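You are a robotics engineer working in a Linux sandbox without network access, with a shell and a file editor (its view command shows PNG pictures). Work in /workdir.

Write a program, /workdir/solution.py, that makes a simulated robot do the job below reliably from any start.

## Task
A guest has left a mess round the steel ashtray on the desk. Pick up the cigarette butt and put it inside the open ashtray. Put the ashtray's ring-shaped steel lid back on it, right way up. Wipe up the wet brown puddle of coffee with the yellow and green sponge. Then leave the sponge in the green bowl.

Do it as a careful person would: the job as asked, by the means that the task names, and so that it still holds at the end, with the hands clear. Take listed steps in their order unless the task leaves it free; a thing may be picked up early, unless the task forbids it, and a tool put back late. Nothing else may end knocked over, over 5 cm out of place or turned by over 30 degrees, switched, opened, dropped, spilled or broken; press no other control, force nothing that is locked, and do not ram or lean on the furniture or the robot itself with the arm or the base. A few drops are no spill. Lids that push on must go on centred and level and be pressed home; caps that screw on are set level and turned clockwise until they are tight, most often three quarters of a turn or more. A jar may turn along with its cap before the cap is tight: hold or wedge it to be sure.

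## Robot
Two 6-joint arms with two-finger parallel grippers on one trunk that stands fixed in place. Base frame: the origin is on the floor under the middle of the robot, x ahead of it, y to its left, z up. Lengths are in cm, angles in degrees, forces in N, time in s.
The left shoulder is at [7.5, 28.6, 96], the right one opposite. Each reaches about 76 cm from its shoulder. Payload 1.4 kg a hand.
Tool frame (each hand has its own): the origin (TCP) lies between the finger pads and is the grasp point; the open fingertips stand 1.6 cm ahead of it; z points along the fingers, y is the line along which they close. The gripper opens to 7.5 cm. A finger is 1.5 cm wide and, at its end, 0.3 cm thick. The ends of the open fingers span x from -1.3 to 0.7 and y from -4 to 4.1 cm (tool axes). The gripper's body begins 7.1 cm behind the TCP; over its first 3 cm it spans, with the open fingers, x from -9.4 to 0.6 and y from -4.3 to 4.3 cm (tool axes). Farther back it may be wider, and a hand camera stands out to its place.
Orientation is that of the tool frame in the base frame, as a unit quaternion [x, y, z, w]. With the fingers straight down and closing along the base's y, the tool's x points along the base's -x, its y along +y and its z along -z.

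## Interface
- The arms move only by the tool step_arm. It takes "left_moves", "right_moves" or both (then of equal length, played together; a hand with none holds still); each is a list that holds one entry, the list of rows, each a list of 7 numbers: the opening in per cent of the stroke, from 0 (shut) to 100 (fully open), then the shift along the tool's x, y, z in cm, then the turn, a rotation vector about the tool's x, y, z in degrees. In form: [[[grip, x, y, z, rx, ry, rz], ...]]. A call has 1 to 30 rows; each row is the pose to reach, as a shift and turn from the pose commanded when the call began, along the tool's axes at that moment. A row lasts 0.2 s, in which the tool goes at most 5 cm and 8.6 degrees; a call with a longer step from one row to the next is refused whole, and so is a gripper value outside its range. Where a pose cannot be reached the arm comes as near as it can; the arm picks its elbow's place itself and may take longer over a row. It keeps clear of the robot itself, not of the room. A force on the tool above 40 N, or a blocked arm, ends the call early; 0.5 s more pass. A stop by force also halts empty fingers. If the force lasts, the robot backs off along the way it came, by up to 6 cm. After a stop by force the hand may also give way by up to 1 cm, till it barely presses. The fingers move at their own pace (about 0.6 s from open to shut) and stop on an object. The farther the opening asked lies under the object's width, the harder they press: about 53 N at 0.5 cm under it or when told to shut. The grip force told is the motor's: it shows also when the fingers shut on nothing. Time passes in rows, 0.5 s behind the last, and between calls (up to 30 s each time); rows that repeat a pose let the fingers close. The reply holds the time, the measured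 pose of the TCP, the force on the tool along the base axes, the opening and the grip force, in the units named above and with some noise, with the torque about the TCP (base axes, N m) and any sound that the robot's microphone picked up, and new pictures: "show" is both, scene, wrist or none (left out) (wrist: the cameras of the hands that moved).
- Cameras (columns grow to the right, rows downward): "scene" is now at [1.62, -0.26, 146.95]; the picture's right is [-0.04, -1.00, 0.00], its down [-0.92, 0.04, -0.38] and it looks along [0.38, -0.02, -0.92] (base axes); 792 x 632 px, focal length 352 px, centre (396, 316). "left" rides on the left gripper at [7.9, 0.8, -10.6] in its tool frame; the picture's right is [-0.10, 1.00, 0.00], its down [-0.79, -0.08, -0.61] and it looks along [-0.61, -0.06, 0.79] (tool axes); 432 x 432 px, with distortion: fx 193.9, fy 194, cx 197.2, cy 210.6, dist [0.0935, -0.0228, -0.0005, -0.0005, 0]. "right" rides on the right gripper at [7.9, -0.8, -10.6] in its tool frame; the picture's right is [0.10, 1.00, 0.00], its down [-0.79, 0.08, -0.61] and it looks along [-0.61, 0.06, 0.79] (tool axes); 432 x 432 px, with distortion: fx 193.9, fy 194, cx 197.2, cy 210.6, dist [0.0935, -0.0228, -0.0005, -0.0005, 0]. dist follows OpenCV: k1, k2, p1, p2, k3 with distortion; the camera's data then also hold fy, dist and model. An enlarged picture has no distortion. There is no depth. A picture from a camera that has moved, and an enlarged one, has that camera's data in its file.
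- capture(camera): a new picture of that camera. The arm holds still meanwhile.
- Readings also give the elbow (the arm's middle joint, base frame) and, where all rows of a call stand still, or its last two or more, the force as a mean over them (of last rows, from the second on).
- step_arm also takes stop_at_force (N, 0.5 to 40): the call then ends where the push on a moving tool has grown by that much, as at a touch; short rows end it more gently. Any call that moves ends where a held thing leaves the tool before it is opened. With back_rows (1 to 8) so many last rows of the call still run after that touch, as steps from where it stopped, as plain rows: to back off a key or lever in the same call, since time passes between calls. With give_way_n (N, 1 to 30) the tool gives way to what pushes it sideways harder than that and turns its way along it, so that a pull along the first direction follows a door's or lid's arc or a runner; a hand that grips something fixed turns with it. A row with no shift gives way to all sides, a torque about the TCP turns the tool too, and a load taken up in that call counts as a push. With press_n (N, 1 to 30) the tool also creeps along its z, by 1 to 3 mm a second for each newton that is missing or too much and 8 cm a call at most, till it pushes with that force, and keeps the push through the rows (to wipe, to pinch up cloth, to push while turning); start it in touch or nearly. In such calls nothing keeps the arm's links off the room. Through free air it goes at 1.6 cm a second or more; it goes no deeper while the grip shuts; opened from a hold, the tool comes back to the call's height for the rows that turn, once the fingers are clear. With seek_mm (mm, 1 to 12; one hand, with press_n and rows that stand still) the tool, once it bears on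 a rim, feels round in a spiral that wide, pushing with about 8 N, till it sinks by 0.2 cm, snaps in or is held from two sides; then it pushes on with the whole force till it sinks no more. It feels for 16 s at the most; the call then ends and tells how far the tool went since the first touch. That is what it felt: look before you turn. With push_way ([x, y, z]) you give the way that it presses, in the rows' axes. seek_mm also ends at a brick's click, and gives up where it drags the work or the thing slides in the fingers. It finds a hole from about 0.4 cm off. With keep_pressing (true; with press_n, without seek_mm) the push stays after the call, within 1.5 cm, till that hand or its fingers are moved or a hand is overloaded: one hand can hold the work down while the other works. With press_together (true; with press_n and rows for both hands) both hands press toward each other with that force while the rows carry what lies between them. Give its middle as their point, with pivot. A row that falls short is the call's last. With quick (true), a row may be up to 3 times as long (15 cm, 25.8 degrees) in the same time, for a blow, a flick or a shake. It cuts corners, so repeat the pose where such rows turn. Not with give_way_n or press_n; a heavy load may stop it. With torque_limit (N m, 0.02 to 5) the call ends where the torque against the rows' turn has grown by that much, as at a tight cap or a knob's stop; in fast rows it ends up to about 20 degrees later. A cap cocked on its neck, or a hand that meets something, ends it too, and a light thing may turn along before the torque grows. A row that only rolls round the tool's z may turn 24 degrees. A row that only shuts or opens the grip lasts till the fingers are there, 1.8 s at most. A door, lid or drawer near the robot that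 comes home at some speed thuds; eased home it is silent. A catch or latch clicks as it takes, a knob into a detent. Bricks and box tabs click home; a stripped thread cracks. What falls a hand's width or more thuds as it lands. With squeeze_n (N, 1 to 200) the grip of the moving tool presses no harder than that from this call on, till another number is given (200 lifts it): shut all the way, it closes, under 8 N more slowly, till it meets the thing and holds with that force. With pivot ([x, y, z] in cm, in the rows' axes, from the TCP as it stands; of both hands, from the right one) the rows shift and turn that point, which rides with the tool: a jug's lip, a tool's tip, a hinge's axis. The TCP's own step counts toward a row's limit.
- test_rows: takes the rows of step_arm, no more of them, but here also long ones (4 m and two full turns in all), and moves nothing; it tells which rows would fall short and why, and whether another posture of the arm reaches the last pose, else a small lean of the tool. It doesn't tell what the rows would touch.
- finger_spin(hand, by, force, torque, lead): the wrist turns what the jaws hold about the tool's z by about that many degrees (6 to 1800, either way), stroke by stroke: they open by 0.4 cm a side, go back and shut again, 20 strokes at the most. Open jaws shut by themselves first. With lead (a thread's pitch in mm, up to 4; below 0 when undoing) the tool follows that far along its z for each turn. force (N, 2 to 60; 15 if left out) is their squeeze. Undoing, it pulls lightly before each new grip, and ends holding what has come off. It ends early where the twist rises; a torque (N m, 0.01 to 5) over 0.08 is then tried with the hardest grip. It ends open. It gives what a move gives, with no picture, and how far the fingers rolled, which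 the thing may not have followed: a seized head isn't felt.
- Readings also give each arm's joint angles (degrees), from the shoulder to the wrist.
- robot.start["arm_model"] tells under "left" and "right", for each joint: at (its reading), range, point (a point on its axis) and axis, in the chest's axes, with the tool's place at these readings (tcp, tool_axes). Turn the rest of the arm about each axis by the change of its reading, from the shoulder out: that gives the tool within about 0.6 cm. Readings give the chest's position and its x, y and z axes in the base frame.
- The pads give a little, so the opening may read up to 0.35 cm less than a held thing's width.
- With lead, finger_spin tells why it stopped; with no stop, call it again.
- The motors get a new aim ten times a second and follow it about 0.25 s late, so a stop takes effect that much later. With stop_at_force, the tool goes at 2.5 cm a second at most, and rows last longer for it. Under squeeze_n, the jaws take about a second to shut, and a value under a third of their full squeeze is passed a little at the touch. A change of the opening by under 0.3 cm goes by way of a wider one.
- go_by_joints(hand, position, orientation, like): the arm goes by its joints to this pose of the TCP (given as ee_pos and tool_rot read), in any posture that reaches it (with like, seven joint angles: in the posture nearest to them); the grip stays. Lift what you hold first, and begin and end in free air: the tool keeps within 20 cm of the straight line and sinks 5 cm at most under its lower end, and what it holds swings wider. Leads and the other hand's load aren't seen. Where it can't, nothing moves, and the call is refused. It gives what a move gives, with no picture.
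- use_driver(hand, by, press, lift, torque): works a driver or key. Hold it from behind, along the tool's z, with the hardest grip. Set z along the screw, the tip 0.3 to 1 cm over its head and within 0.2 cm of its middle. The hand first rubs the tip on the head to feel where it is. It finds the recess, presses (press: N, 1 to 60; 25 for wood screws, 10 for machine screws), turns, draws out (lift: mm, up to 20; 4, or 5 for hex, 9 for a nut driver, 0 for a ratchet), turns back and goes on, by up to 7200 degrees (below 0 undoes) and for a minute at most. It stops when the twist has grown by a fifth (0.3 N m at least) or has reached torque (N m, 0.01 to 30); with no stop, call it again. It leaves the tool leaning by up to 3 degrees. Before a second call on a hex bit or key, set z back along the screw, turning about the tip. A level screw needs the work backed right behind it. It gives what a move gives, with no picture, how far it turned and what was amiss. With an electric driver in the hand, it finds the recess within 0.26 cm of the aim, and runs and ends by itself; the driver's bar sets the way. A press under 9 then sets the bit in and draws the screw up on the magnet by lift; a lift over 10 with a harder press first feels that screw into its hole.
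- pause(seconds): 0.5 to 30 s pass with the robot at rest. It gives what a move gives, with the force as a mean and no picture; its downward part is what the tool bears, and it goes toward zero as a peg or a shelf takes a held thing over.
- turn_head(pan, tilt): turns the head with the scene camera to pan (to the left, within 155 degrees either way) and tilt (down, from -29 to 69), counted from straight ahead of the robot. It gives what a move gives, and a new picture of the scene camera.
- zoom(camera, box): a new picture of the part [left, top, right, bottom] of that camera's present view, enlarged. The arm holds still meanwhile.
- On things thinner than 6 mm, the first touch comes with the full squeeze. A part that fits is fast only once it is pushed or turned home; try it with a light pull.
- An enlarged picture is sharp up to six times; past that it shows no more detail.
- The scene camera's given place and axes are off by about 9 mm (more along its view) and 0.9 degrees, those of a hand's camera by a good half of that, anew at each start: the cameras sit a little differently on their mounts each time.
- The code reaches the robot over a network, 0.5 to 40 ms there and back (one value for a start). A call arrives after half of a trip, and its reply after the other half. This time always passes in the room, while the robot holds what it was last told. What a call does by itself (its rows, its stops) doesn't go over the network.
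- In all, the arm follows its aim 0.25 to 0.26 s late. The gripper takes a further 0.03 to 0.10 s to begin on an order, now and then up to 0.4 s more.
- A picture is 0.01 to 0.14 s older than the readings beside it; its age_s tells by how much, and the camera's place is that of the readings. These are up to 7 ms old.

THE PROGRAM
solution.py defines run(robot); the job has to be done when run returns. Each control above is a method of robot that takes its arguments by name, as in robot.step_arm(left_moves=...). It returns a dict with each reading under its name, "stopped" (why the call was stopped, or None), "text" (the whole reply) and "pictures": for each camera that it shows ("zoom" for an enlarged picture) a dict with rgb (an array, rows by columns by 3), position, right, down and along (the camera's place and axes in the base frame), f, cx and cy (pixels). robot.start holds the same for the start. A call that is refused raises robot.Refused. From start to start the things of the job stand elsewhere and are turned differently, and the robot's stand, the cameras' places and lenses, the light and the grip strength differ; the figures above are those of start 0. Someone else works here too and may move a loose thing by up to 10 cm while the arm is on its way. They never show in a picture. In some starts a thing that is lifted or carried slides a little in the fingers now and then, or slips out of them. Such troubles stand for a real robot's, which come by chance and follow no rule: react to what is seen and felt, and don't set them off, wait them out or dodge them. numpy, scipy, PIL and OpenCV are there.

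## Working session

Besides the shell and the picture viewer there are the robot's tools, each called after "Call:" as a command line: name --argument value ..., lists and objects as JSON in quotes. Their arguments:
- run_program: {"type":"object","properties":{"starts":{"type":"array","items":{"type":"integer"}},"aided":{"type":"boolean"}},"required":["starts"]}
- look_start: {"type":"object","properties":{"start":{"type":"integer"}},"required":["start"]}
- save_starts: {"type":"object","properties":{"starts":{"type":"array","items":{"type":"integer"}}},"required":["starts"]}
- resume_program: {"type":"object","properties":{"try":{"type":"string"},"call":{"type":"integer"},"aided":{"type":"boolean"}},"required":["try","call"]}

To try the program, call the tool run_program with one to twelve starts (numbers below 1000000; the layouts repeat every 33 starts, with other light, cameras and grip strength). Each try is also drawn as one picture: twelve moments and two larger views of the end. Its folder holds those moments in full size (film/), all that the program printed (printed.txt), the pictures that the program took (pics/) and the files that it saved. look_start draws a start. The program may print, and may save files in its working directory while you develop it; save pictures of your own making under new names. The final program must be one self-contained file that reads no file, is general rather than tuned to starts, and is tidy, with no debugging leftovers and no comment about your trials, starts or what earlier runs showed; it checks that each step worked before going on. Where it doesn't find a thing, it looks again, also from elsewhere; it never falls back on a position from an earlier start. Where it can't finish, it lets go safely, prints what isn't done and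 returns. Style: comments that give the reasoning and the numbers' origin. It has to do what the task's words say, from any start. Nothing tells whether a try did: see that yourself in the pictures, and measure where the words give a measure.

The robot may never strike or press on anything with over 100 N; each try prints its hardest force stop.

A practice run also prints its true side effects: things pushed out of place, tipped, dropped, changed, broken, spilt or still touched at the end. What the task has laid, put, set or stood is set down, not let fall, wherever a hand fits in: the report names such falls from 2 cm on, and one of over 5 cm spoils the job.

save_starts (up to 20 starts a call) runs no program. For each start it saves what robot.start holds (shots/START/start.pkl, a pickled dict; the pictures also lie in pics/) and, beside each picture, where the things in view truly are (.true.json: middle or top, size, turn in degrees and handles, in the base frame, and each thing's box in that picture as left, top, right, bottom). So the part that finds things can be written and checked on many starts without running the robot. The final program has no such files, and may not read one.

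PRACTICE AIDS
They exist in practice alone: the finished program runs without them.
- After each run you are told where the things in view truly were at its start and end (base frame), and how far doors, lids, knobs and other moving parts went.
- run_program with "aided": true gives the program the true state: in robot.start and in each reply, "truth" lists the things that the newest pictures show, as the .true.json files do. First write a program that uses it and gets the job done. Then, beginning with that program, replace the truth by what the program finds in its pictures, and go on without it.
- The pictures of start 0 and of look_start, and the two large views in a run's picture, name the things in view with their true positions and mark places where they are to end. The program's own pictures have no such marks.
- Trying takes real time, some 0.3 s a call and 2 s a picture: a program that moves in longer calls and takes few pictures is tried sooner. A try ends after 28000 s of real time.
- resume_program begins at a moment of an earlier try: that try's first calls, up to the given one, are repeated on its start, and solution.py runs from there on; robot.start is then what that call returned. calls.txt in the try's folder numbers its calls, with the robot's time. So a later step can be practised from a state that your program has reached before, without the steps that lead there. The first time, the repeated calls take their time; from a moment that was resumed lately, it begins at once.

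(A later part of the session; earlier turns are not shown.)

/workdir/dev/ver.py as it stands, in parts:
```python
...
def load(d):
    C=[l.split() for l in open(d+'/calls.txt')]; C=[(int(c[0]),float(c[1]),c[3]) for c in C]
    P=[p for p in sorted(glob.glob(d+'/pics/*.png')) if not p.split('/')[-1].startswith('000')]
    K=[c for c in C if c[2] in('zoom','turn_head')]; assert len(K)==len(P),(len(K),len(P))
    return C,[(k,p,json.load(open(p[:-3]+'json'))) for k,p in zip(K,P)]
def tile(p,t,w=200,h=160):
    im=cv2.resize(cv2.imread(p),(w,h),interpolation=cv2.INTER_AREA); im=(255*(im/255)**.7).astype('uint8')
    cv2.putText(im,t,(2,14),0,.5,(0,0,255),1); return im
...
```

View /workdir/dev/a049a.png

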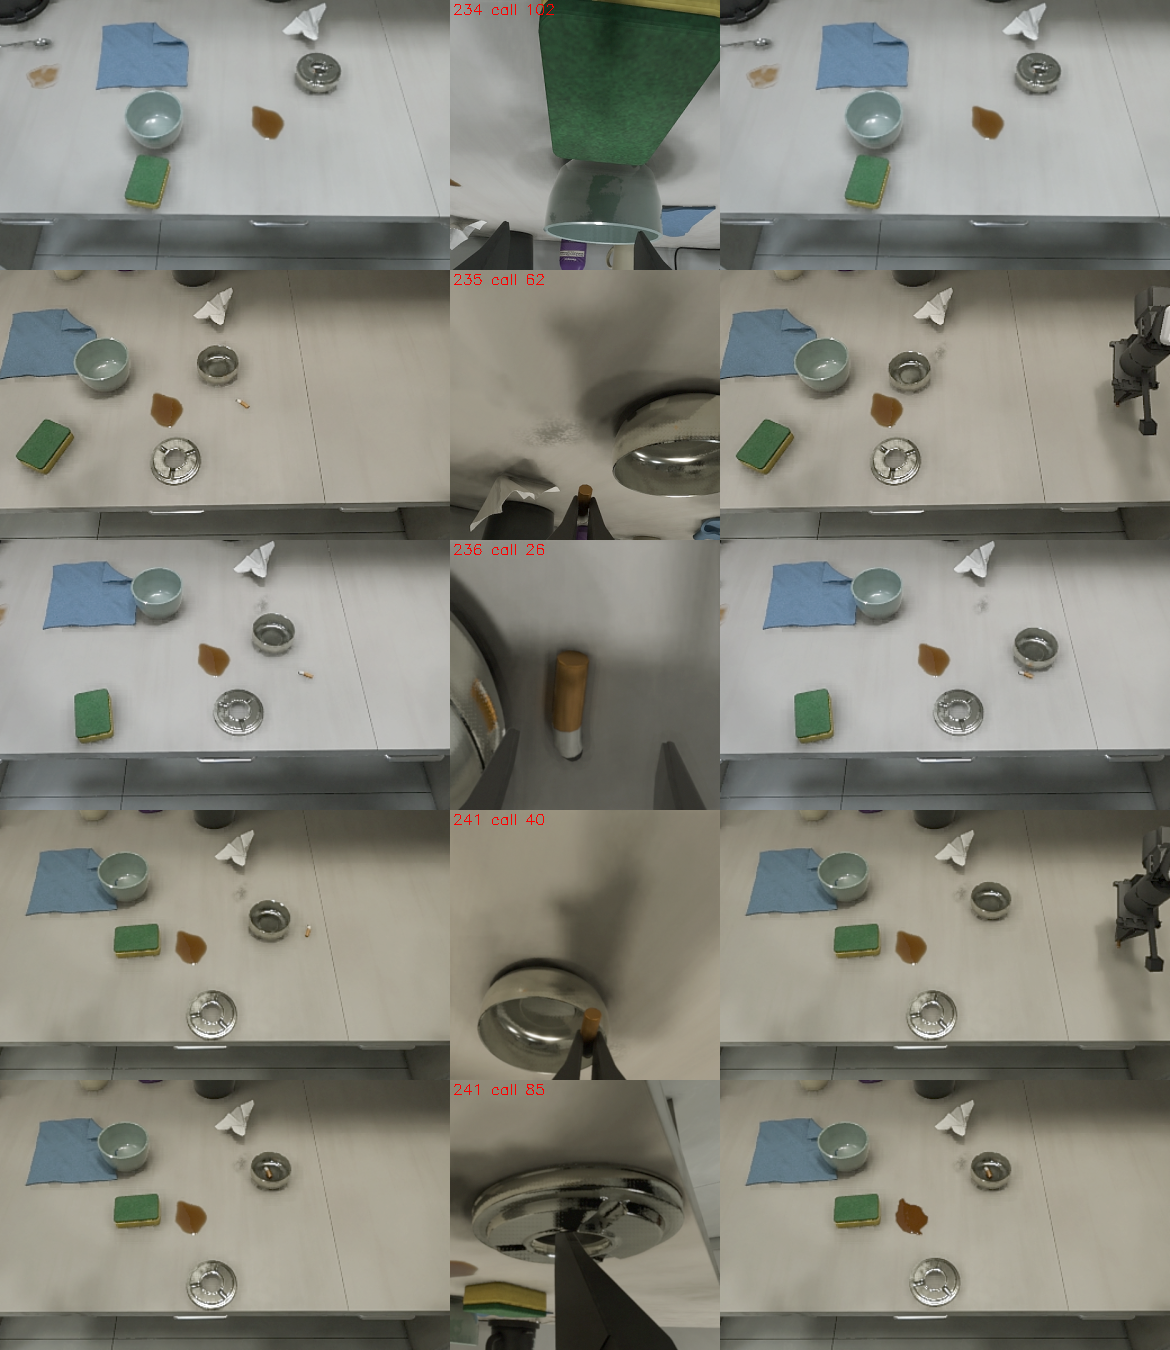

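View /workdir/dev/a049b.png

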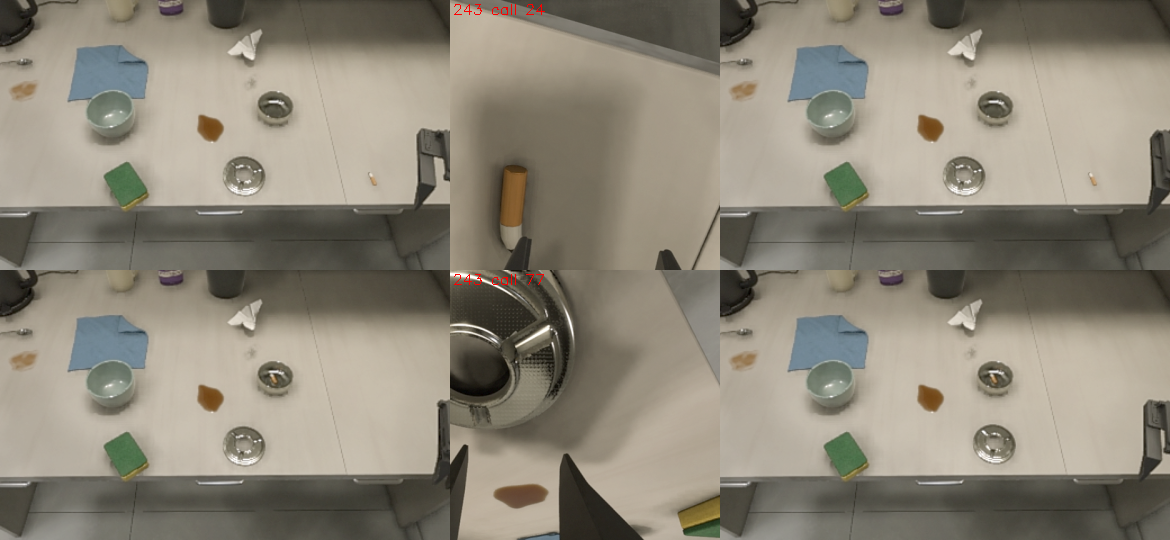

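```bash
cd /workdir/runs/049_start241; ls; ls pics | head -80; sed -n 70,95p calls.txt | cut -c1-260; cat ../../dev/ver.py
```

```text
calls.txt
film
film.png
pics
printed.txt
solution.py
000_left.json
000_left.png
000_right.json
000_right.png
000_scene.json
000_scene.png
003_scene.json
003_scene.png
004_zoom.json
004_zoom.png
005_zoom.json
005_zoom.png
006_zoom.json
006_zoom.png
007_zoom.json
007_zoom.png
008_zoom.json
008_zoom.png
009_zoom.json
009_zoom.png
010_zoom.json
010_zoom.png
011_zoom.json
011_zoom.png
012_zoom.json
012_zoom.png
013_zoom.json
013_zoom.png
014_zoom.json
014_zoom.png
015_zoom.json
015_zoom.png
017_zoom.json
017_zoom.png
020_zoom.json
020_zoom.png
023_zoom.json
023_zoom.png
025_zoom.json
025_zoom.png
028_zoom.json
028_zoom.png
040_zoom.json
040_zoom.png
045_zoom.json
045_zoom.png
050_scene.json
050_scene.png
051_zoom.json
051_zoom.png
052_zoom.json
052_zoom.png
053_zoom.json
053_zoom.png
054_zoom.json
054_zoom.png
055_zoom.json
055_zoom.png
059_zoom.json
059_zoom.png
062_zoom.json
062_zoom.png
077_scene.json
077_scene.png
078_zoom.json
078_zoom.png
079_zoom.json
079_zoom.png
080_zoom.json
080_zoom.png
081_zoom.json
081_zoom.png
082_zoom.json
082_zoom.png
083_zoom.json
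083_zoom.png
086_zoom.json
086_zoom.png
088_zoom.json
088_zoom.png
70 82.3 s zoom
71 82.5 s zoom
72 88.2 s step_arm
73 88.2 s zoom
74 91.3 s step_arm
75 91.3 s zoom
76 93.3 s step_arm
77 94.8 s step_arm
78 95.9 s step_arm
79 97.0 s step_arm
80 98.1 s step_arm
81 99.2 s step_arm
82 99.2 s zoom
83 103.1 s step_arm
84 105.2 s step_arm
85 106.7 s pause
86 108.8 s step_arm
87 111.5 s step_arm
88 115.5 s step_arm
89 116.5 s turn_head
90 116.5 s zoom
91 117.0 s zoom
92 118.5 s zoom
93 119.3 s zoom
94 119.6 s zoom
95 125.5 s step_arm
import sys,glob,json,cv2,numpy as np
def load(d):
    C=[l.split() for l in open(d+'/calls.txt')]; C=[(int(c[0]),float(c[1]),c[3]) for c in C]
    P=[p for p in sorted(glob.glob(d+'/pics/*.png')) if not p.split('/')[-1].startswith('000')]
    K=[c for c in C if c[2] in('zoom','turn_head')]; assert len(K)==len(P),(len(K),len(P))
    return C,[(k,p,json.load(open(p[:-3]+'json'))) for k,p in zip(K,P)]
def tile(p,t,w=200,h=160):
    im=cv2.resize(cv2.imread(p),(w,h),interpolation=cv2.INTER_AREA); im=(255*(im/255)**.7).astype('uint8')
    cv2.putText(im,t,(2,14),0,.5,(0,0,255),1); return im
if __name__=='__main__':
    rows=[]
    for d in sorted(glob.glob('/workdir/runs/%s_*'%sys.argv[1]),key=lambda d:int(d.split('start')[1])):
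        C,Z=load(d); s=d.split('start')[1]
        heads=[i for i,z in enumerate(Z) if z[0][2]=='turn_head']
        wipe=[z for z in Z[:heads[-1]] if z[2]['position'][2]>130 and z[0][2]=='zoom' and C[z[0][0]-2][2]=='step_arm' and C[z[0][0]][2]!='zoom'][-1]
        print(s,'surveys',len(heads),'pauses',[(c[0],c[1]) for c in C if c[2]=='pause'])
        rows.append(np.hstack([tile(wipe[1],s),tile(Z[-2][1],''),tile(Z[heads[-1]+2][1],'')]))
    if len(rows)%2: rows.append(rows[0]*0)
    cv2.imwrite('ver.png',np.vstack([np.hstack(rows[i:i+2]) for i in range(0,len(rows),2)]))
```

```bash
cd /workdir; grep -n "^def \|^class \|    def " solution.py
```

```text
23:class Trouble(Exception):
27:class OutOfReach(Trouble):
31:def turn(vector):
36:def turn_of(matrix):
40:def heading(yaw):
44:def yaw_of(vector):
48:def wrap(angle, period=360.0):
52:def norm(vector):
56:def at_height(point, z):
60:def tool_axes(yaw, lean):
65:def levelling(normal):
83:class Arm:
86:    def __init__(self, robot, name):
96:    def read_pose(self):
101:    def position(self):
105:    def axes(self):
110:    def width(self):
114:    def has_hold(self):
118:    def force(self):
121:    def azimuth(self, point):
124:    def sag_at(self, point):
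129:    def joints(self, position, axes):
146:    def pose_of(self, joints):
156:    def joints_for(self, position, axes):
159:    def strain(self, position, axes):
169:    def play(self, path, rest=2, **options):
197:    def grip(self, opening, squeeze=None):
201:    def line(self, start, here, position, axes, pace):
215:    def move(self, position, axes=None, pace=3.0):
220:    def settle(self, position, axes, within=0.15):
231:    def lower(self, position, axes, force=4.2, step=0.3):
254:class Round:
258:    def __init__(self, radius, height, edges):
262:    def outline(self, eye):
277:class Block:
280:    def __init__(self, length, width, height, corner, layer):
292:    def outline(self, eye):
314:class Thing:
317:    def __init__(self, shape, foot, axes=np.eye(3), score=0.0):
321:    def tilt(self):
325:    def yaw(self):
329:    def body(self):
333:    def crown(self):
338:    def top(self):
341:    def moved(self, shift, axes=np.eye(3)):
345:    def relative_to(self, position, axes):
349:def apart(thing, other):
355:class View:
358:    def __init__(self, picture, origin, axes, white):
363:    def pixels(self, points):
367:    def rays(self, pixels):
370:    def on_plane(self, pixels, z):
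374:    def sample(self, image, points):
378:    def hide(self, points):
382:    def colours(self):
387:    def balance(self, points):
392:    def edges(self, shape):
406:        def beside(d):
415:def smoothed(edges, blur):
421:def doubled(normals):
426:def outline_normals(view, points, tangents):
431:def fit(view, guess, across, depth, tilt, seed):
442:    def posed(x):
445:    def pixels(poses):
451:    def scores(poses):
479:def likely_places(view, shape, grid):
493:def leaning_lid(view, ashtray):
506:class Patch:
509:    def __init__(self, view, mask, z):
520:def patches(view, mask, z, least=12):
529:def find_butts(view, desk, shade=0.25):
556:def find_sponges(view, desk):
564:def find_puddles(view, desk):
576:class Camera:
579:    def __init__(self, robot, name):
586:    def given_pose(picture):
590:    def enlarge(self, points, origin, axes):
600:    def measure(self, guess, across, depth, tilt, behind=()):
617:    def slid_to(self, thing, z, upright=True):
625:def surroundings(points, margin):
629:class HeadCamera(Camera):
635:    def __init__(self, robot):
639:    def point(self, pan, tilt):
642:    def pose(self, picture):
647:    def origin(self):
650:    def look(self, points):
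664:def finger(points, width, side):
668:class HandCamera(Camera):
674:    def __init__(self, robot, arm):
683:    def origin(self):
686:    def look(self, points):
696:    def sight_tips(self):
722:    def calibrate(self, desk):
732:        def mount(x):
735:        def misfit(x):
755:def gaps(points, things, hollow=None):
764:class Hand(Arm):
767:    def __init__(self, robot, name):
777:    def held(self):
781:    def tips(self):
784:    def parts(self, opening):
792:    def strain(self, position, axes):
795:    def cost(self, position, axes, opening, things, hollow=None):
805:    def play(self, path, rest=2, **options):
810:    def travel(self, position, axes, things, pace=2.5):
833:    def free_spots(self, things, enough):
835:        def room(spot):
841:    def park(self, things):
853:    def put_down(self, things):
855:        def cost(spot):
867:    def recover(self):
874:    def calibrate(self, things):
885:    def approach(self, position, axes, opening, things):
891:    def sight(self, thing, unsure, level=False):
911:    def take(self, thing, opening, squeeze, least, most):
918:    def release(self):
922:    def check_load(self):
929:    def carrying(self, foot, yaw, pitch=0):
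944:class Desk:
947:    def __init__(self, robot):
955:    def __getitem__(self, shape):
960:    def holder(self, shape):
963:    def without(self, *shapes):
968:    def empty_hands(self, but=()):
976:    def lookouts(self):
990:    def survey(self, needed):
992:        def complete():
1011:    def search(self, camera, needed):
1038:    def find(self, camera, wide, shape, taken):
1058:    def place_lid(self, camera, lid, ashtray):
1073:    def find_puddle(self, camera, wide):
1081:    def tint(self, view, points):
1092:    def coffee_left(self):
1108:def cheapest(options):
1113:def choose(options):
1120:def ways_to_hold(hand, feet, things, pitches=(0,)):
1129:class Step:
1133:    def __init__(self, desk):
1137:class BinButt(Step):
1140:    def is_done(self):
1143:    def ways_in(self, hand):
1153:    def grasps(self):
1167:    def pick(self):
1191:    def act(self):
1209:class PutLidOn(Step):
1217:    def is_done(self):
1221:    def headings(hand, grasp, lean, opening, lid, things):
1230:    def grasps(self):
1251:    def pick(self):
1274:    def turn_over(self, giver):
1286:        def before(gap):
1311:    def off_centre(self, hand, unsure):
1324:    def act(self):
1335:        def over_rim(gap):
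1364:class SpongeStep(Step):
1368:    def grasps(self):
1372:        def strain(foot, pitch):
1385:    def pick(self):
1408:class Wipe(SpongeStep):
1412:    def is_done(self):
1415:    def patterns(self, hand, wet, margin):
1423:        def is_free(foot):
1445:    def wipe(self, hand, wet, margin):
1466:    def act(self):
1480:class StowSponge(SpongeStep):
1483:    def is_done(self):
1490:    def act(self):
1495:        def over_rim(gap):
1515:def achieve(step, robot, goes=15):
1537:def run(robot):
```

```bash
cd /workdir; sed -n 760,1547p solution.py
```

```text
        found.append(np.maximum(abs(outside) if thing.shape is hollow else outside, points[:, 2] - thing.top).min())
    return np.array(found)


class Hand(Arm):
    """An arm with its camera and what it holds. Things that it is given are in the head camera's frame."""

    def __init__(self, robot, name):
        super().__init__(robot, name)
        self.camera = HandCamera(robot, self)
        self.load = None              # the held thing, in the tool's frame
        self.gape = STROKE            # the opening with which the fingers went round it
        self.doubted = np.zeros(3)    # a shift of the camera's that has been seen only once
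        self.mishaps = []             # poses at which it missed or lost a thing
        self.parked = False

    @property
    def held(self):
        return self.load.moved(self.position, self.axes)

    @property
    def tips(self):
        return self.position + self.axes @ TIPS

    def parts(self, opening):
        """Points on the outside of the hand and its load, in the tool's frame."""
        steps = np.linspace(0, 1, 6)[:, None, None]
        plate = (FINGER_TIP + steps * (np.r_[FINGER_POINT, FINGER_ROOT] - FINGER_TIP)).reshape(-1, 3)
        between = np.linspace(finger(FINGER_TIP, opening, -1), finger(FINGER_TIP, opening, 1), 9)
        return np.vstack([finger(plate, opening, -1), finger(plate, opening, 1), between, PALM, CAMERA_BODY]
                         + ([self.load.body] if self.load else []))

    def strain(self, position, axes):
        return super().strain(position + self.camera.shift, axes)

    def cost(self, position, axes, opening, things, hollow=None):
        """How awkward a pose is for the arm, how near it brings the hand to the things, and how often it failed."""
        strain = self.strain(position, axes)
        if strain == np.inf:
            return strain
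        room = np.r_[gaps(position + self.parts(opening) @ axes.T, things, hollow),
                     (position + CAMERA_BODY @ axes.T)[:, 2].min() - DESK]
        failures = sum(norm(position - p) < 3 and norm(turn_of(axes.T @ a)) < 20 for p, a in self.mishaps)
        return strain + (np.maximum(0, 2 - room) ** 2).sum() + failures

    def play(self, path, rest=2, **options):
        super().play(path, rest, **options)
        if self.load and not self.has_hold:
            raise Trouble("the held thing slipped out")

    def travel(self, position, axes, things, pace=2.5):
        """Goes there, or stays above it, just high enough for the hand and its load to clear the things.

        The room kept, 2.5 cm aside and 1.8 cm above, covers the soft arm's sway and sag.
        """
        self.parked = False
        start, here, there = self.position, self.joints(*self.read_pose()), self.joints_for(position, axes)
        parts, heights = self.parts(max(self.width, self.opening)), []
        for s in np.linspace(0, 1, 20):
            place = at_height(start + s * (position - start), 0)
            frame = self.sag_at(place) @ self.pose_of(here + s * (there - here))[1]
            points = place + parts @ frame.T - self.camera.shift
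            floor = np.full(len(points), DESK)
            for thing in things:
                over = norm((points - thing.foot)[:, :2]) < thing.shape.radius + 2.5
                floor[over] = np.maximum(floor[over], thing.top)
            heights.append((floor + 1.8 - points[:, 2]).max())
        if start[2] < max(heights):
            self.move(at_height(start, max(heights)), pace=1.5)
        self.move(at_height(position, max(*heights, position[2])), axes, pace)
        if max(heights[-1], position[2]) < max(heights) - 0.3:
            self.move(at_height(position, max(heights[-1], position[2])), axes, pace=1.5)

    def free_spots(self, things, enough):
        """Places on this hand's side of the desk by their room for the hand; given enough, the outer ones first."""
        def room(spot):
            return min(enough, gaps(spot - np.outer([0, 6, 12], heading(self.azimuth(spot))), things).min())

        spots = [np.array([x, self.side * y, DESK]) for y in (38, 45, 31, 24, 17) for x in (49, 55)]    # in easy reach
        return sorted(spots, key=room, reverse=True)

    def park(self, things):
        """Gets out of the head camera's sight: beside the trunk, or with a load, low over the desk's side."""
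        if self.load:
            spot = self.free_spots(things, 4)[0]    # about half the hand's width
            self.travel(*self.carrying(spot + self.camera.shift + 3 * UP, self.azimuth(spot)), things)
        elif not self.parked:
            yaw = 35 if self.side > 0 else -20
            if self.position[2] < DESK + 12:
                self.move(at_height(self.position, DESK + 13), pace=1.5)
            self.move(at_height(self.base + 18 * heading(yaw), DESK + 23), tool_axes(yaw, 0), pace=4)
            self.parked = True

    def put_down(self, things):
        """Sets the load on a free place, best near the desk's middle, where either hand reaches it."""
        def cost(spot):
            room = min(10, gaps(spot[None], things).min())
            return self.cost(*self.carrying(spot, self.azimuth(spot)), self.gape, things) + abs(spot[1]) / 30 - room / 8

        spot = min((np.array([x, y, DESK]) for x in (42, 46, 50) for y in range(-39, 40, 3)), key=cost)
        position, axes = self.carrying(spot + self.camera.shift, self.azimuth(spot))
        self.travel(position + 3 * UP, axes, things)
        self.lower(position - 2 * UP, axes)
        self.move(self.position + 0.2 * UP)    # else the pressing fingers would drop onto the desk as they open
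        self.release()
        self.move(self.position + 4 * UP, pace=1)

    def recover(self):
        """After a mishap: keeps a load that it still has, else opens."""
        self.reading = self.robot.pause(seconds=1)
        if not (self.load and self.has_hold):
            self.mishaps.append((self.position - self.camera.shift, self.axes))
            self.release()

    def calibrate(self, things):
        """Holds the fingers over bare desk to find the camera's place."""
        for spot in self.free_spots(things, 10)[:5]:
            if self.camera.calibrated:
                return
            yaw = self.azimuth(spot)
            self.travel(spot - 10 * heading(yaw) + 13 * UP, tool_axes(yaw, 10), things)
            self.camera.calibrate(DESK)
        if not self.camera.calibrated:
            raise Trouble(f"the {self.name} camera does not see its fingertips")

    def approach(self, position, axes, opening, things):
        """Comes to a place over a thing, ready to look at it and to take it."""
        self.calibrate(things)
        self.opening = self.gape = opening
        self.travel(position + self.camera.shift, axes, things)

    def sight(self, thing, unsure, level=False):
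        """Measures a thing at rest, and learns from it how far the arm's frame is off; with level, also its sag."""
        for unsure in (unsure, unsure + 0.8):
            found = self.camera.measure(thing.moved(self.camera.shift), unsure, unsure, 1.2 + 1.5 * unsure,
                                        [self.held] if self.load else [])
            if found:
                break
        else:
            raise Trouble("a thing is no longer where it was seen")
        fix = levelling(thing.axes[:, 2]).T @ levelling(found.axes[:, 2]) if level else np.eye(3)
        found, swing = found.moved(self.position - fix @ self.position, fix), turn(self.azimuth(self.position) * UP)
        shift, sag = found.crown - thing.crown, swing.T @ fix @ swing @ self.sag
        # The shift changes by up to 2 cm across the desk. More means that the thing has been moved,
        # unless it comes out the same after the head has looked anew.
        if min(norm(shift - self.camera.shift), 2 * norm(shift - self.doubted)) > 2.5 or norm(turn_of(sag)) > 10:
            self.doubted = shift
            raise Trouble("a thing seems to have been moved")
        self.camera.shift, self.sag = shift, sag
        return found

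    def take(self, thing, opening, squeeze, least, most):
        """Shuts the fingers on the thing, which must then hold them so far apart."""
        self.grip(opening, squeeze)
        if not (self.has_hold and least < self.width < most):
            raise Trouble("the fingers did not get hold")
        self.load = thing.relative_to(self.position, self.axes)

    def release(self):
        self.load, self.opening = None, self.gape
        self.play([], rest=6)

    def check_load(self):
        """Measures how the held thing sits in the fingers now."""
        found = self.camera.measure(self.held, 0.5, 0.5, 4)
        if found is None:
            raise Trouble("the held thing has shifted")
        self.load = found.relative_to(self.position, self.axes)

    def carrying(self, foot, yaw, pitch=0):
        """The pose that holds the load with its foot here, level or pitched up, the hand heading this way."""
        axes = levelling(self.held.axes[:, 2]) @ self.axes
        axes = turn(yaw * UP) @ turn([0, -pitch, 0]) @ turn((90 - yaw_of(axes[:, 1])) * UP) @ axes
        return foot - axes @ self.load.foot, axes


# ---------------------------------------------------------------- the desk

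# The part of the desk that the arms reach, in steps of about a pixel of the head's picture.
GRID = np.mgrid[27:80:0.35, -50:48:0.35, DESK:DESK + 1].transpose(1, 2, 3, 0)[:, :, 0]
SEAT = 2.55    # the seated lid's foot over the ashtray's: its skirt reaches 0.85 cm below the rim
LEVEL = 3.0    # degrees; with that skirt caught on the rim it stands at 5 or more, and the head errs by about 1


class Desk:
    """Where the things are, in the head camera's frame."""

    def __init__(self, robot):
        self.head = HeadCamera(robot)
        self.hands = [Hand(robot, name) for name in ("left", "right")]
        self.things = {}       # by shape, as the newest survey found them
        self.last_seen = {}    # from the surveys before it: the hands must also keep clear of what is hidden now
        self.spill = None      # points of the puddle as it was before any wiping
        self.fresh = False     # whether the hands have done nothing since the last survey

    def __getitem__(self, shape):
        if shape not in self.things:
            raise Trouble("a thing was not found")
        return self.things[shape]

    def holder(self, shape):
        return next((hand for hand in self.hands if hand.load and hand.load.shape is shape), None)

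    def without(self, *shapes):
        """All that lies on the desk but these."""
        known = {**self.last_seen, **self.things}
        return [thing for shape, thing in known.items() if shape not in shapes and not self.holder(shape)]

    def empty_hands(self, but=()):
        """Sets down on the desk what the hands hold."""
        for hand in self.hands:
            if hand.load and hand.load.shape not in but:
                self.fresh = False
                hand.put_down(self.without())
                hand.park(self.without())

    def lookouts(self):
        """Cameras to search with, each brought into place when its turn comes."""
        for tilt in (55, 62):
            self.head.point(0, tilt)
            yield self.head
        if any(hand.load for hand in self.hands):    # an arm that waits over the desk may be in the way
            self.empty_hands()
            yield self.head
        for hand in self.hands[::-1]:
            for x, y, yaw in ((36, 15, 0), (50, 36, -60)):
                hand.travel(np.array([x, hand.side * y, DESK + 18]), tool_axes(hand.side * yaw, 0), self.without())
                yield hand.camera
            hand.park(self.without())

    def survey(self, needed):
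        """Finds all things anew, looking on from elsewhere while a needed one is missing."""
        def complete():
            return all(shape in self.things or self.holder(shape) for shape in needed)

        if self.fresh and complete():
            return
        for hand, other in (self.hands, self.hands[::-1]):
            hand.park(self.without())
            if not hand.camera.calibrated:    # most of a shift is the head camera's error, which the hands share
                hand.camera.shift = at_height(other.camera.shift, 0)
        self.last_seen.update(self.things)
        self.things = {shape: thing for shape, thing in self.things.items() if shape is PUDDLE}
        for camera in self.lookouts():
            self.search(camera, needed)
            if complete():
                break
        for hand in self.hands:
            if not hand.load:
                hand.park(self.without())

    def search(self, camera, needed):
        """Adds what this camera finds."""
        wide = camera.look(GRID.reshape(-1, 3))
        wide.balance(GRID[40:110:4, 40:-40:4].reshape(-1, 3))
        found = {}
        # An ashtray's outline also fits the lid, so the lid is found first and its place then ruled out.
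        for shape in (BOWL, LID, ASHTRAY, SPONGE) + (BUTT,) * (BUTT in needed):
            if shape not in self.things and not self.holder(shape):
                taken = [t for s, t in {**self.things, **found}.items() if s in (BOWL, LID, ASHTRAY)]
                thing = self.find(camera, wide, shape, taken)
                if thing:
                    found[shape] = thing
        heights = [found[shape].foot[2] for shape in (LID, ASHTRAY, BOWL) if shape in found]
        if camera is self.head and not camera.advance and heights:
            # The things' known sizes tell how far off the desk is, and so where the camera sits along its view.
            camera.advance = (DESK - np.mean(heights[:2])) / wide.axes[2, 2]
            return self.search(camera, needed)
        for shape, thing in found.items():    # the bowl keeps its tilt, as it may stand on a cloth's edge
            self.things[shape] = camera.slid_to(thing, DESK, upright=shape is not BOWL)
        if LID in found:
            self.place_lid(camera, found[LID], self.things.get(ASHTRAY) or self.last_seen.get(ASHTRAY))
        if BUTT in found and ASHTRAY in self.things:
            if apart(camera.slid_to(found[BUTT], DESK + ASHTRAY.height), self[ASHTRAY]) < ASHTRAY.radius + 0.3:
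                self.things[BUTT] = Thing(BUTT, self[ASHTRAY].foot)    # it shows through the opening
        if PUDDLE not in self.things:
            self.find_puddle(camera, wide)

    def find(self, camera, wide, shape, taken):
        """Guesses from the wide picture, checked in close-ups: first as they are, then as tipped."""
        if shape in (BUTT, SPONGE):
            guesses = (find_butts if shape is BUTT else find_sponges)(wide, DESK)[:3]
        else:
            guesses = [guess for guess in likely_places(wide, shape, GRID) if all(apart(guess, t) > 6 for t in taken)]
        if shape is LID and ASHTRAY in self.last_seen:    # it may have slipped on its way there
            guesses = sorted(guesses + [leaning_lid(wide, self.last_seen[ASHTRAY])], key=lambda guess: -guess.score)
< truncated lines 287-494 >
...self.grasps())
        hand.approach(lid.foot + 6 * UP - axes @ grasp, axes, opening, self.desk.without())
        for height, unsure in ((3, 1.2), (2, 0.4)):
            seen = hand.sight(lid, unsure, level=True)
            position = seen.foot - axes @ grasp
            hand.move(position + height * lid.axes[:, 2], axes, pace=0.8)
        known, self.upturned = self.upturned, seen.shape is UPTURNED
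        if self.upturned and not known:
            raise Trouble("the lid is upside down")
        hand.settle(position + 2 * lid.axes[:, 2], axes, 0.3)
        hand.move(position + 0.8 * lid.axes[:, 2], axes, pace=0.6)
        hand.lower(position + 0.15 * lid.axes[:, 2], axes, step=0.2)
        seen = hand.sight(lid, 0.4)
        off = (seen.foot - hand.position - hand.axes @ grasp) @ lid.axes
        if norm(off[:2]) > 1 or off[2] < -0.7:    # the skirt is 0.9 cm high
            raise Trouble("the fingers did not get round the lid's ring")
        hand.take(seen, 0, self.SQUEEZE, 2.5, 3.9)
        hand.move(hand.position + 2 * UP, pace=0.8)
        hand.check_load()
        return hand

    def turn_over(self, giver):
        """Holds an upturned lid up on edge, so that the other hand can pinch the ring's far side from the top."""
        things, (taker,) = self.desk.without(LID), set(self.desk.hands) - {giver}
        giver.park(things)
        taker.calibrate(things)
        # Headings of 30 degrees in the lid's plane keep both wrists within their ranges.
        on_edge, (offset, axes) = turn([-90 * giver.side, 0, 0]), giver.carrying(np.zeros(3), 30 * giver.side)
        giver.travel([45, 0, DESK + 18] + on_edge @ offset, on_edge @ axes, things)
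        giver.check_load()
        lid = Thing(LID, giver.held.crown - giver.camera.shift + taker.camera.shift, on_edge.T)
        grasp = TIPS + [0, self.RING * np.sign(giver.load.foot[1]), 0]

        def before(gap):
            axes = levelling(lid.axes[:, 2]).T @ tool_axes(30 * taker.side, 26)
            return lid.foot + gap * lid.axes[:, 2] - axes @ grasp, axes

        try:
            taker.opening = taker.gape = 5.2
            taker.travel(*before(14), things)
            taker.move(*before(8), pace=1.5)
            for gap, unsure in ((4, 2), (2.2, 0.8), (0.2, 0.4), (0.2, 0.4)):
                lid = taker.camera.measure(lid, unsure, unsure, 1 + 3 * unsure)
                if not (lid and lid.shape is LID):
                    raise Trouble("the other hand does not see the lid's top")
                taker.move(*before(gap), pace=0.6)
                taker.settle(*before(gap), within=0.25)
            taker.take(lid, 0, self.SQUEEZE, 2.5, 3.9)
        finally:
            spare = giver if taker.load else taker
            spare.release()
            spare.move(spare.position + [0, 8 * spare.side, 0], pace=1)
            spare.park(things)
        self.upturned = False
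        taker.park(things)
        taker.check_load()
        taker.put_down(things)

    def off_centre(self, hand, unsure):
        """How far the held lid is off the ashtray's axis; None if the head does not see it.

        The lid hides the rim from the hand's camera, but the head has seen the rim and now sees the lid.
        """
        guess = hand.held.moved(-hand.camera.shift)
        found = self.desk.head.measure(guess, unsure, 0.3, 1)
        if found is None:
            return None
        found = self.desk.head.slid_to(found, guess.foot[2])
        hand.camera.shift = hand.held.crown - found.crown
        return apart(found, self.desk[ASHTRAY])

    def act(self):
        desk = self.desk
        hand, self.placed = desk.holder(LID), False
        if not hand:
            hand = self.pick()
            if hand.load.shape is UPTURNED:
                return self.turn_over(hand)
            if apart(desk[LID], desk[ASHTRAY]) < LID.radius + ASHTRAY.radius - 1:
                return    # it has hidden the ashtray, which therefore needs a fresh look first
        yaw, _ = choose(ways_to_hold(hand, [desk[ASHTRAY].foot + SEAT * UP], desk.without(ASHTRAY, BUTT, PUDDLE)))

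        def over_rim(gap):
            return hand.carrying(desk[ASHTRAY].crown + hand.camera.shift + gap * UP, yaw)

        hand.travel(*over_rim(3.8), desk.without(), pace=2)
        hand.check_load()
        self.off_centre(hand, 1.2)
        hand.move(*over_rim(3.2), pace=0.6)
        height = hand.camera.shift[2]
        hand.sight(desk[ASHTRAY], 0.6)
        # This look and the earlier one at the lid tell the height equally well.
        hand.camera.shift[2] = (hand.camera.shift[2] + height) / 2
        ashtray = desk.head.measure(desk[ASHTRAY], 0.6, 0.05, 0.3, [hand.held.moved(-hand.camera.shift)])
        if ashtray and apart(ashtray, desk[ASHTRAY]) > 0.25:
            desk.things[ASHTRAY] = desk.head.slid_to(ashtray, DESK)
        self.off_centre(hand, 0.6)
        hand.move(*over_rim(self.HOVER), pace=0.5)
        hand.check_load()
        for _ in range(4):    # the lid has about 0.3 cm of play on the rim
            if (self.off_centre(hand, 0.4) or norm((hand.position - over_rim(0)[0])[:2])) < 0.15:
                break
            hand.settle(*over_rim(self.HOVER), within=0.1)
        position, axes = over_rim(SEAT - ASHTRAY.height)
        hand.move(position, axes, pace=0.25)
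        hand.move(position - 0.6 * UP, axes, pace=0.25)    # presses it home with a few newtons
        self.placed = hand.load.shape is LID
        hand.release()
        hand.move(hand.position + 4 * UP, axes, pace=1)


class SpongeStep(Step):
    BITE = 1.3    # the fingertips' height over the sponge's underside, so that they stay off the desk
    PITCHES = range(0, 30, 4)    # pitching the hand up lets it reach farther

    def grasps(self):
        """Ways to grip the sponge across, at a lean that also reaches the puddle and the bowl."""
        desk, things = self.desk, self.desk.without(SPONGE, PUDDLE)

        def strain(foot, pitch):
            axes = tool_axes(hand.azimuth(foot), lean + pitch)
            return hand.strain(foot + self.BITE * UP - axes @ TIPS, axes) + (pitch / 12) ** 2

        for hand, lean in product(desk.hands, range(10, 47, 3)):
            later = min(strain(desk[BOWL].crown + 4 * UP, pitch) for pitch in self.PITCHES)
            if PUDDLE in self.needs:
                later += strain(desk[PUDDLE].foot + 2 * heading(hand.azimuth(desk[PUDDLE].foot)), 0)
            for yaw in (desk[SPONGE].yaw, desk[SPONGE].yaw + 180):
                axes = tool_axes(yaw, lean)
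                now = hand.cost(desk[SPONGE].foot + self.BITE * UP - axes @ TIPS, axes, STROKE, things)
                yield now + later + (lean / 60) ** 2, hand, yaw, lean

    def pick(self):
        sponge = self.desk[SPONGE]
        hand, yaw, lean = choose(self.grasps())
        axes = tool_axes(yaw, lean)
        hand.approach(sponge.foot + 8 * UP - axes @ TIPS, axes, STROKE, self.desk.without())
        for height, unsure in ((5.2, 1.2), (4.2, 0.4)):
            seen = hand.sight(sponge, unsure, level=True)
            sponge = Thing(SPONGE, sponge.foot, seen.axes)
            axes = tool_axes(yaw + wrap(seen.yaw - yaw, 180), lean)
            position = seen.foot - axes @ TIPS
            hand.move(position + height * UP, axes, pace=1)
        hand.settle(position + 4.0 * UP, axes, 0.3)
        hand.move(position + 2.6 * UP, axes, pace=0.6)
        hand.lower(position + self.BITE * UP, axes)
        seen = hand.sight(sponge, 0.4)
        off = seen.foot - hand.tips
        if norm(off[:2]) > 1.2 or off[2] < -self.BITE - 0.6:
            raise Trouble("the fingers did not get round the sponge")
        hand.take(sponge.moved(hand.camera.shift), 3.6, 20, 3.0, 5.5)    # squeezed so far, it holds with 8 N
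        hand.move(hand.position + 2.5 * UP, pace=0.8)
        return hand


class Wipe(SpongeStep):
    name, needs = "the coffee is not wiped up", (SPONGE, PUDDLE, BOWL)
    dry = False

    def is_done(self):
        return self.dry

    def patterns(self, hand, wet, margin):
        """For each heading, the two lanes of strokes that bring the wet points farthest under the sponge.

        Strokes run across the sponge's length, and stop this margin short of other things.
        """
        things, parts = self.desk.without(PUDDLE), hand.parts(hand.width)
        run_up = 2 if margin >= 2 else 4.5    # in a tight place, a stroke may have room on one side only

        def is_free(foot):
            position = frame @ foot + offset
            return gaps(position + parts @ axes.T, things).min() > margin and hand.strain(position, axes) < 6

        for aside in range(-60, 61, 15):
            yaw = hand.azimuth(wet.mean(axis=0)) + aside
            frame, (offset, axes) = turn(yaw * UP), hand.carrying(np.zeros(3), yaw)
            spots, lanes = wet @ frame, []
            low, high = spots.min(axis=0), spots.max(axis=0)
            for along in np.arange(low[0] - 4, high[0] + 4, 0.5):
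                feet = [[along, across, DESK] for across in np.arange(low[1] - run_up, high[1] + run_up + 0.4, 0.5)]
                runs = [list(run) for free, run in groupby(feet, is_free) if free]
                lanes += [np.array([run[0], run[-1]]) for run in runs if len(run) > 4]
            if lanes:
                off_lane = np.array([abs(spots - np.clip(spots, *lane))[:, :2] for lane in lanes])
                inside = ([SPONGE.length / 2, SPONGE.width / 2] - off_lane).min(axis=2)
                missed = np.exp(-np.maximum(inside, 0) ** 2 / 3)    # the sponge's outermost centimetre takes up little
                left = np.minimum(missed[:, None], missed).mean(axis=2)
                ends = np.array([lanes[i] for i in np.unravel_index(left.argmin(), left.shape)]) @ frame.T
                strain = max(hand.strain(foot + offset, axes) for foot in ends.reshape(-1, 3))
                yield 30 * left.min() + strain + (aside / 60) ** 2, yaw, ends

    def wipe(self, hand, wet, margin):
        yaw, lanes = choose(self.patterns(hand, wet, margin))
        offset, axes = hand.carrying(hand.camera.shift, yaw)
        hand.travel(lanes[0][0] + offset + 2.5 * UP, axes, self.desk.without())
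        hand.move(lanes[0][0] + offset + 1.5 * UP, axes, pace=1)
        if not hand.lower(lanes[0][0] + offset - 2.5 * UP, axes, step=0.4):
            raise Trouble("the sponge did not meet the desk")
        depth = hand.command[0][2] - 0.3    # the soft arm then presses with about 4 N
        lag, stray = 0.5, 0.8 * heading(yaw)
        for ends in lanes:
            for start, end in (ends, ends[::-1]) * 2:
                # Drag leaves the sponge behind its command, and pressing pushes it outward,
                # so each stroke makes up for what the last one missed.
                way = (end - start) / norm(end - start)
                aim = at_height(end + offset + lag * way - stray, depth)
                stroke = np.linspace(hand.command[0], aim, int(norm(aim - hand.command[0]) / 1.3) + 2)[1:]
                hand.play([hand.joints_for(point, axes) for point in stroke], rest=0)
                lag = np.clip((aim - hand.position) @ way, 0, 2.5)
                stray = np.clip((hand.position - aim) @ heading(yaw), 0, 2) * heading(yaw)
        hand.move(hand.position + 3 * UP, axes, pace=1)

    def act(self):
        hand, wet = self.desk.holder(SPONGE) or self.pick(), self.desk.spill
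        self.wipe(hand, wet, 2)    # the first round leaves a film too faint to rely on seeing
        # While coffee is left the margin shrinks, so that at last a thing at its edge is brushed a little aside.
        for margin in (2, 1.3, 0.6, 0, -0.5, -1, -1, -1.5):
            self.wipe(hand, wet, margin)
            hand.park(self.desk.without())
            wet = self.desk.coffee_left()
            self.dry = len(wet) < 3    # a point or two of the grid are grain
            if self.dry:
                return
        self.hopeless = True    # more would only shove that thing out of its place


class StowSponge(SpongeStep):
    name, needs = "the sponge is not in the bowl", (SPONGE, BOWL)

    def is_done(self):
        """Its green top shows in the middle of the bowl's opening."""
        if self.desk.holder(SPONGE):
            return False
        sponge = self.desk.head.slid_to(self.desk[SPONGE], DESK + BOWL.height - SPONGE.height)
        return apart(sponge, self.desk[BOWL]) < 2

    def act(self):
        hand, bowl = self.desk.holder(SPONGE) or self.pick(), self.desk[BOWL]
        feet = [bowl.crown + 4 * UP, bowl.crown - 4 * UP]
        yaw, pitch = choose(ways_to_hold(hand, feet, self.desk.without(BOWL), self.PITCHES))

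        def over_rim(gap):
            return hand.carrying(bowl.crown + hand.camera.shift + gap * UP, yaw, pitch)

        hand.travel(*over_rim(4), self.desk.without())
        hand.sight(bowl, 1.2)
        hand.move(*over_rim(3.2), pace=1)
        hand.sight(bowl, 0.3)
        position, axes = over_rim(1.5)
        hand.move(position, axes, pace=0.6)
        hand.settle(position, axes, within=0.25)
        hand.move(*over_rim(0), pace=0.4)
        # The sponge's corners slide down the wall. Deeper than this, the opened fingers would meet the rim.
        position[2] = (bowl.crown + hand.camera.shift - axes @ TIPS)[2] + 2.5 * axes[2, 2]
        hand.lower(position, axes, force=5, step=0.4)
        if hand.position[2] > position[2] + 1.5:
            raise Trouble("the sponge caught on the bowl's rim")
        hand.release()
        hand.move(hand.position + 6 * UP, pace=0.6)


def achieve(step, robot, goes=15):
    """Does the step until a fresh look shows it done. Each slip, or thing moved by someone else, costs a go."""
    desk = step.desk
    for go in range(goes + 1):
        try:
            desk.empty_hands(but=step.needs)
            desk.survey(step.needs)
            if step.is_done() or step.hopeless or go == goes:
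                desk.fresh = True
                return step.is_done()
            step.act()
        except (Trouble, robot.Refused) as trouble:
            with suppress(Trouble, robot.Refused):
                for hand in desk.hands:
                    if not hand.parked:
                        hand.recover()
                if go % 5 == 4 or isinstance(trouble, OutOfReach):    # the way a thing is held may be what is wrong
                    desk.empty_hands()
        desk.fresh = False
    return False


def run(robot):
    """Takes the steps in their order. One that cannot be done is told, and the rest still leave the desk tidier."""
    desk = Desk(robot)
    steps = [BinButt(desk), PutLidOn(desk), Wipe(desk), StowSponge(desk)]
    undone = []
    for step in steps + [steps[1]]:    # the lid is checked once more, as the sponge has worked next to it
        if step not in undone and not achieve(step, robot):
            undone.append(step)
            print("Not done:", step.name)
    with suppress(Trouble, robot.Refused):
        desk.empty_hands()
```

```bash
cd /workdir/dev; cat > v241.py <<'E'
from ver import *
C,Z=load('/workdir/runs/049_start241')
sel=[z for z in Z if 60<=z[0][0]<=112]
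print([(z[0][0],z[0][1]) for z in sel])
T=[tile(z[1],f'{z[0][0]} t{z[0][1]}',240,200) for z in sel]
while len(T)%6: T.append(T[0]*0)
cv2.imwrite('a.png',np.vstack([np.hstack(T[i:i+6]) for i in range(0,len(T),6)]))
E
python3 v241.py; ls ../runs/049_start241/film
```

```text
[(65, 79.1), (66, 79.2), (67, 79.7), (68, 81.2), (69, 82.0), (70, 82.3), (71, 82.5), (73, 88.2), (75, 91.3), (82, 99.2), (89, 116.5), (90, 116.5), (91, 117.0), (92, 118.5), (93, 119.3), (94, 119.6), (96, 125.5), (98, 128.6), (104, 135.3), (107, 140.8), (110, 148.0), (111, 148.6)]
00_0s.png
01_22s.png
02_38s.png
03_60s.png
04_79s.png
05_105s.png
06_125s.png
07_157s.png
08_197s.png
09_249s.png
10_287s.png
11_326s.png
```

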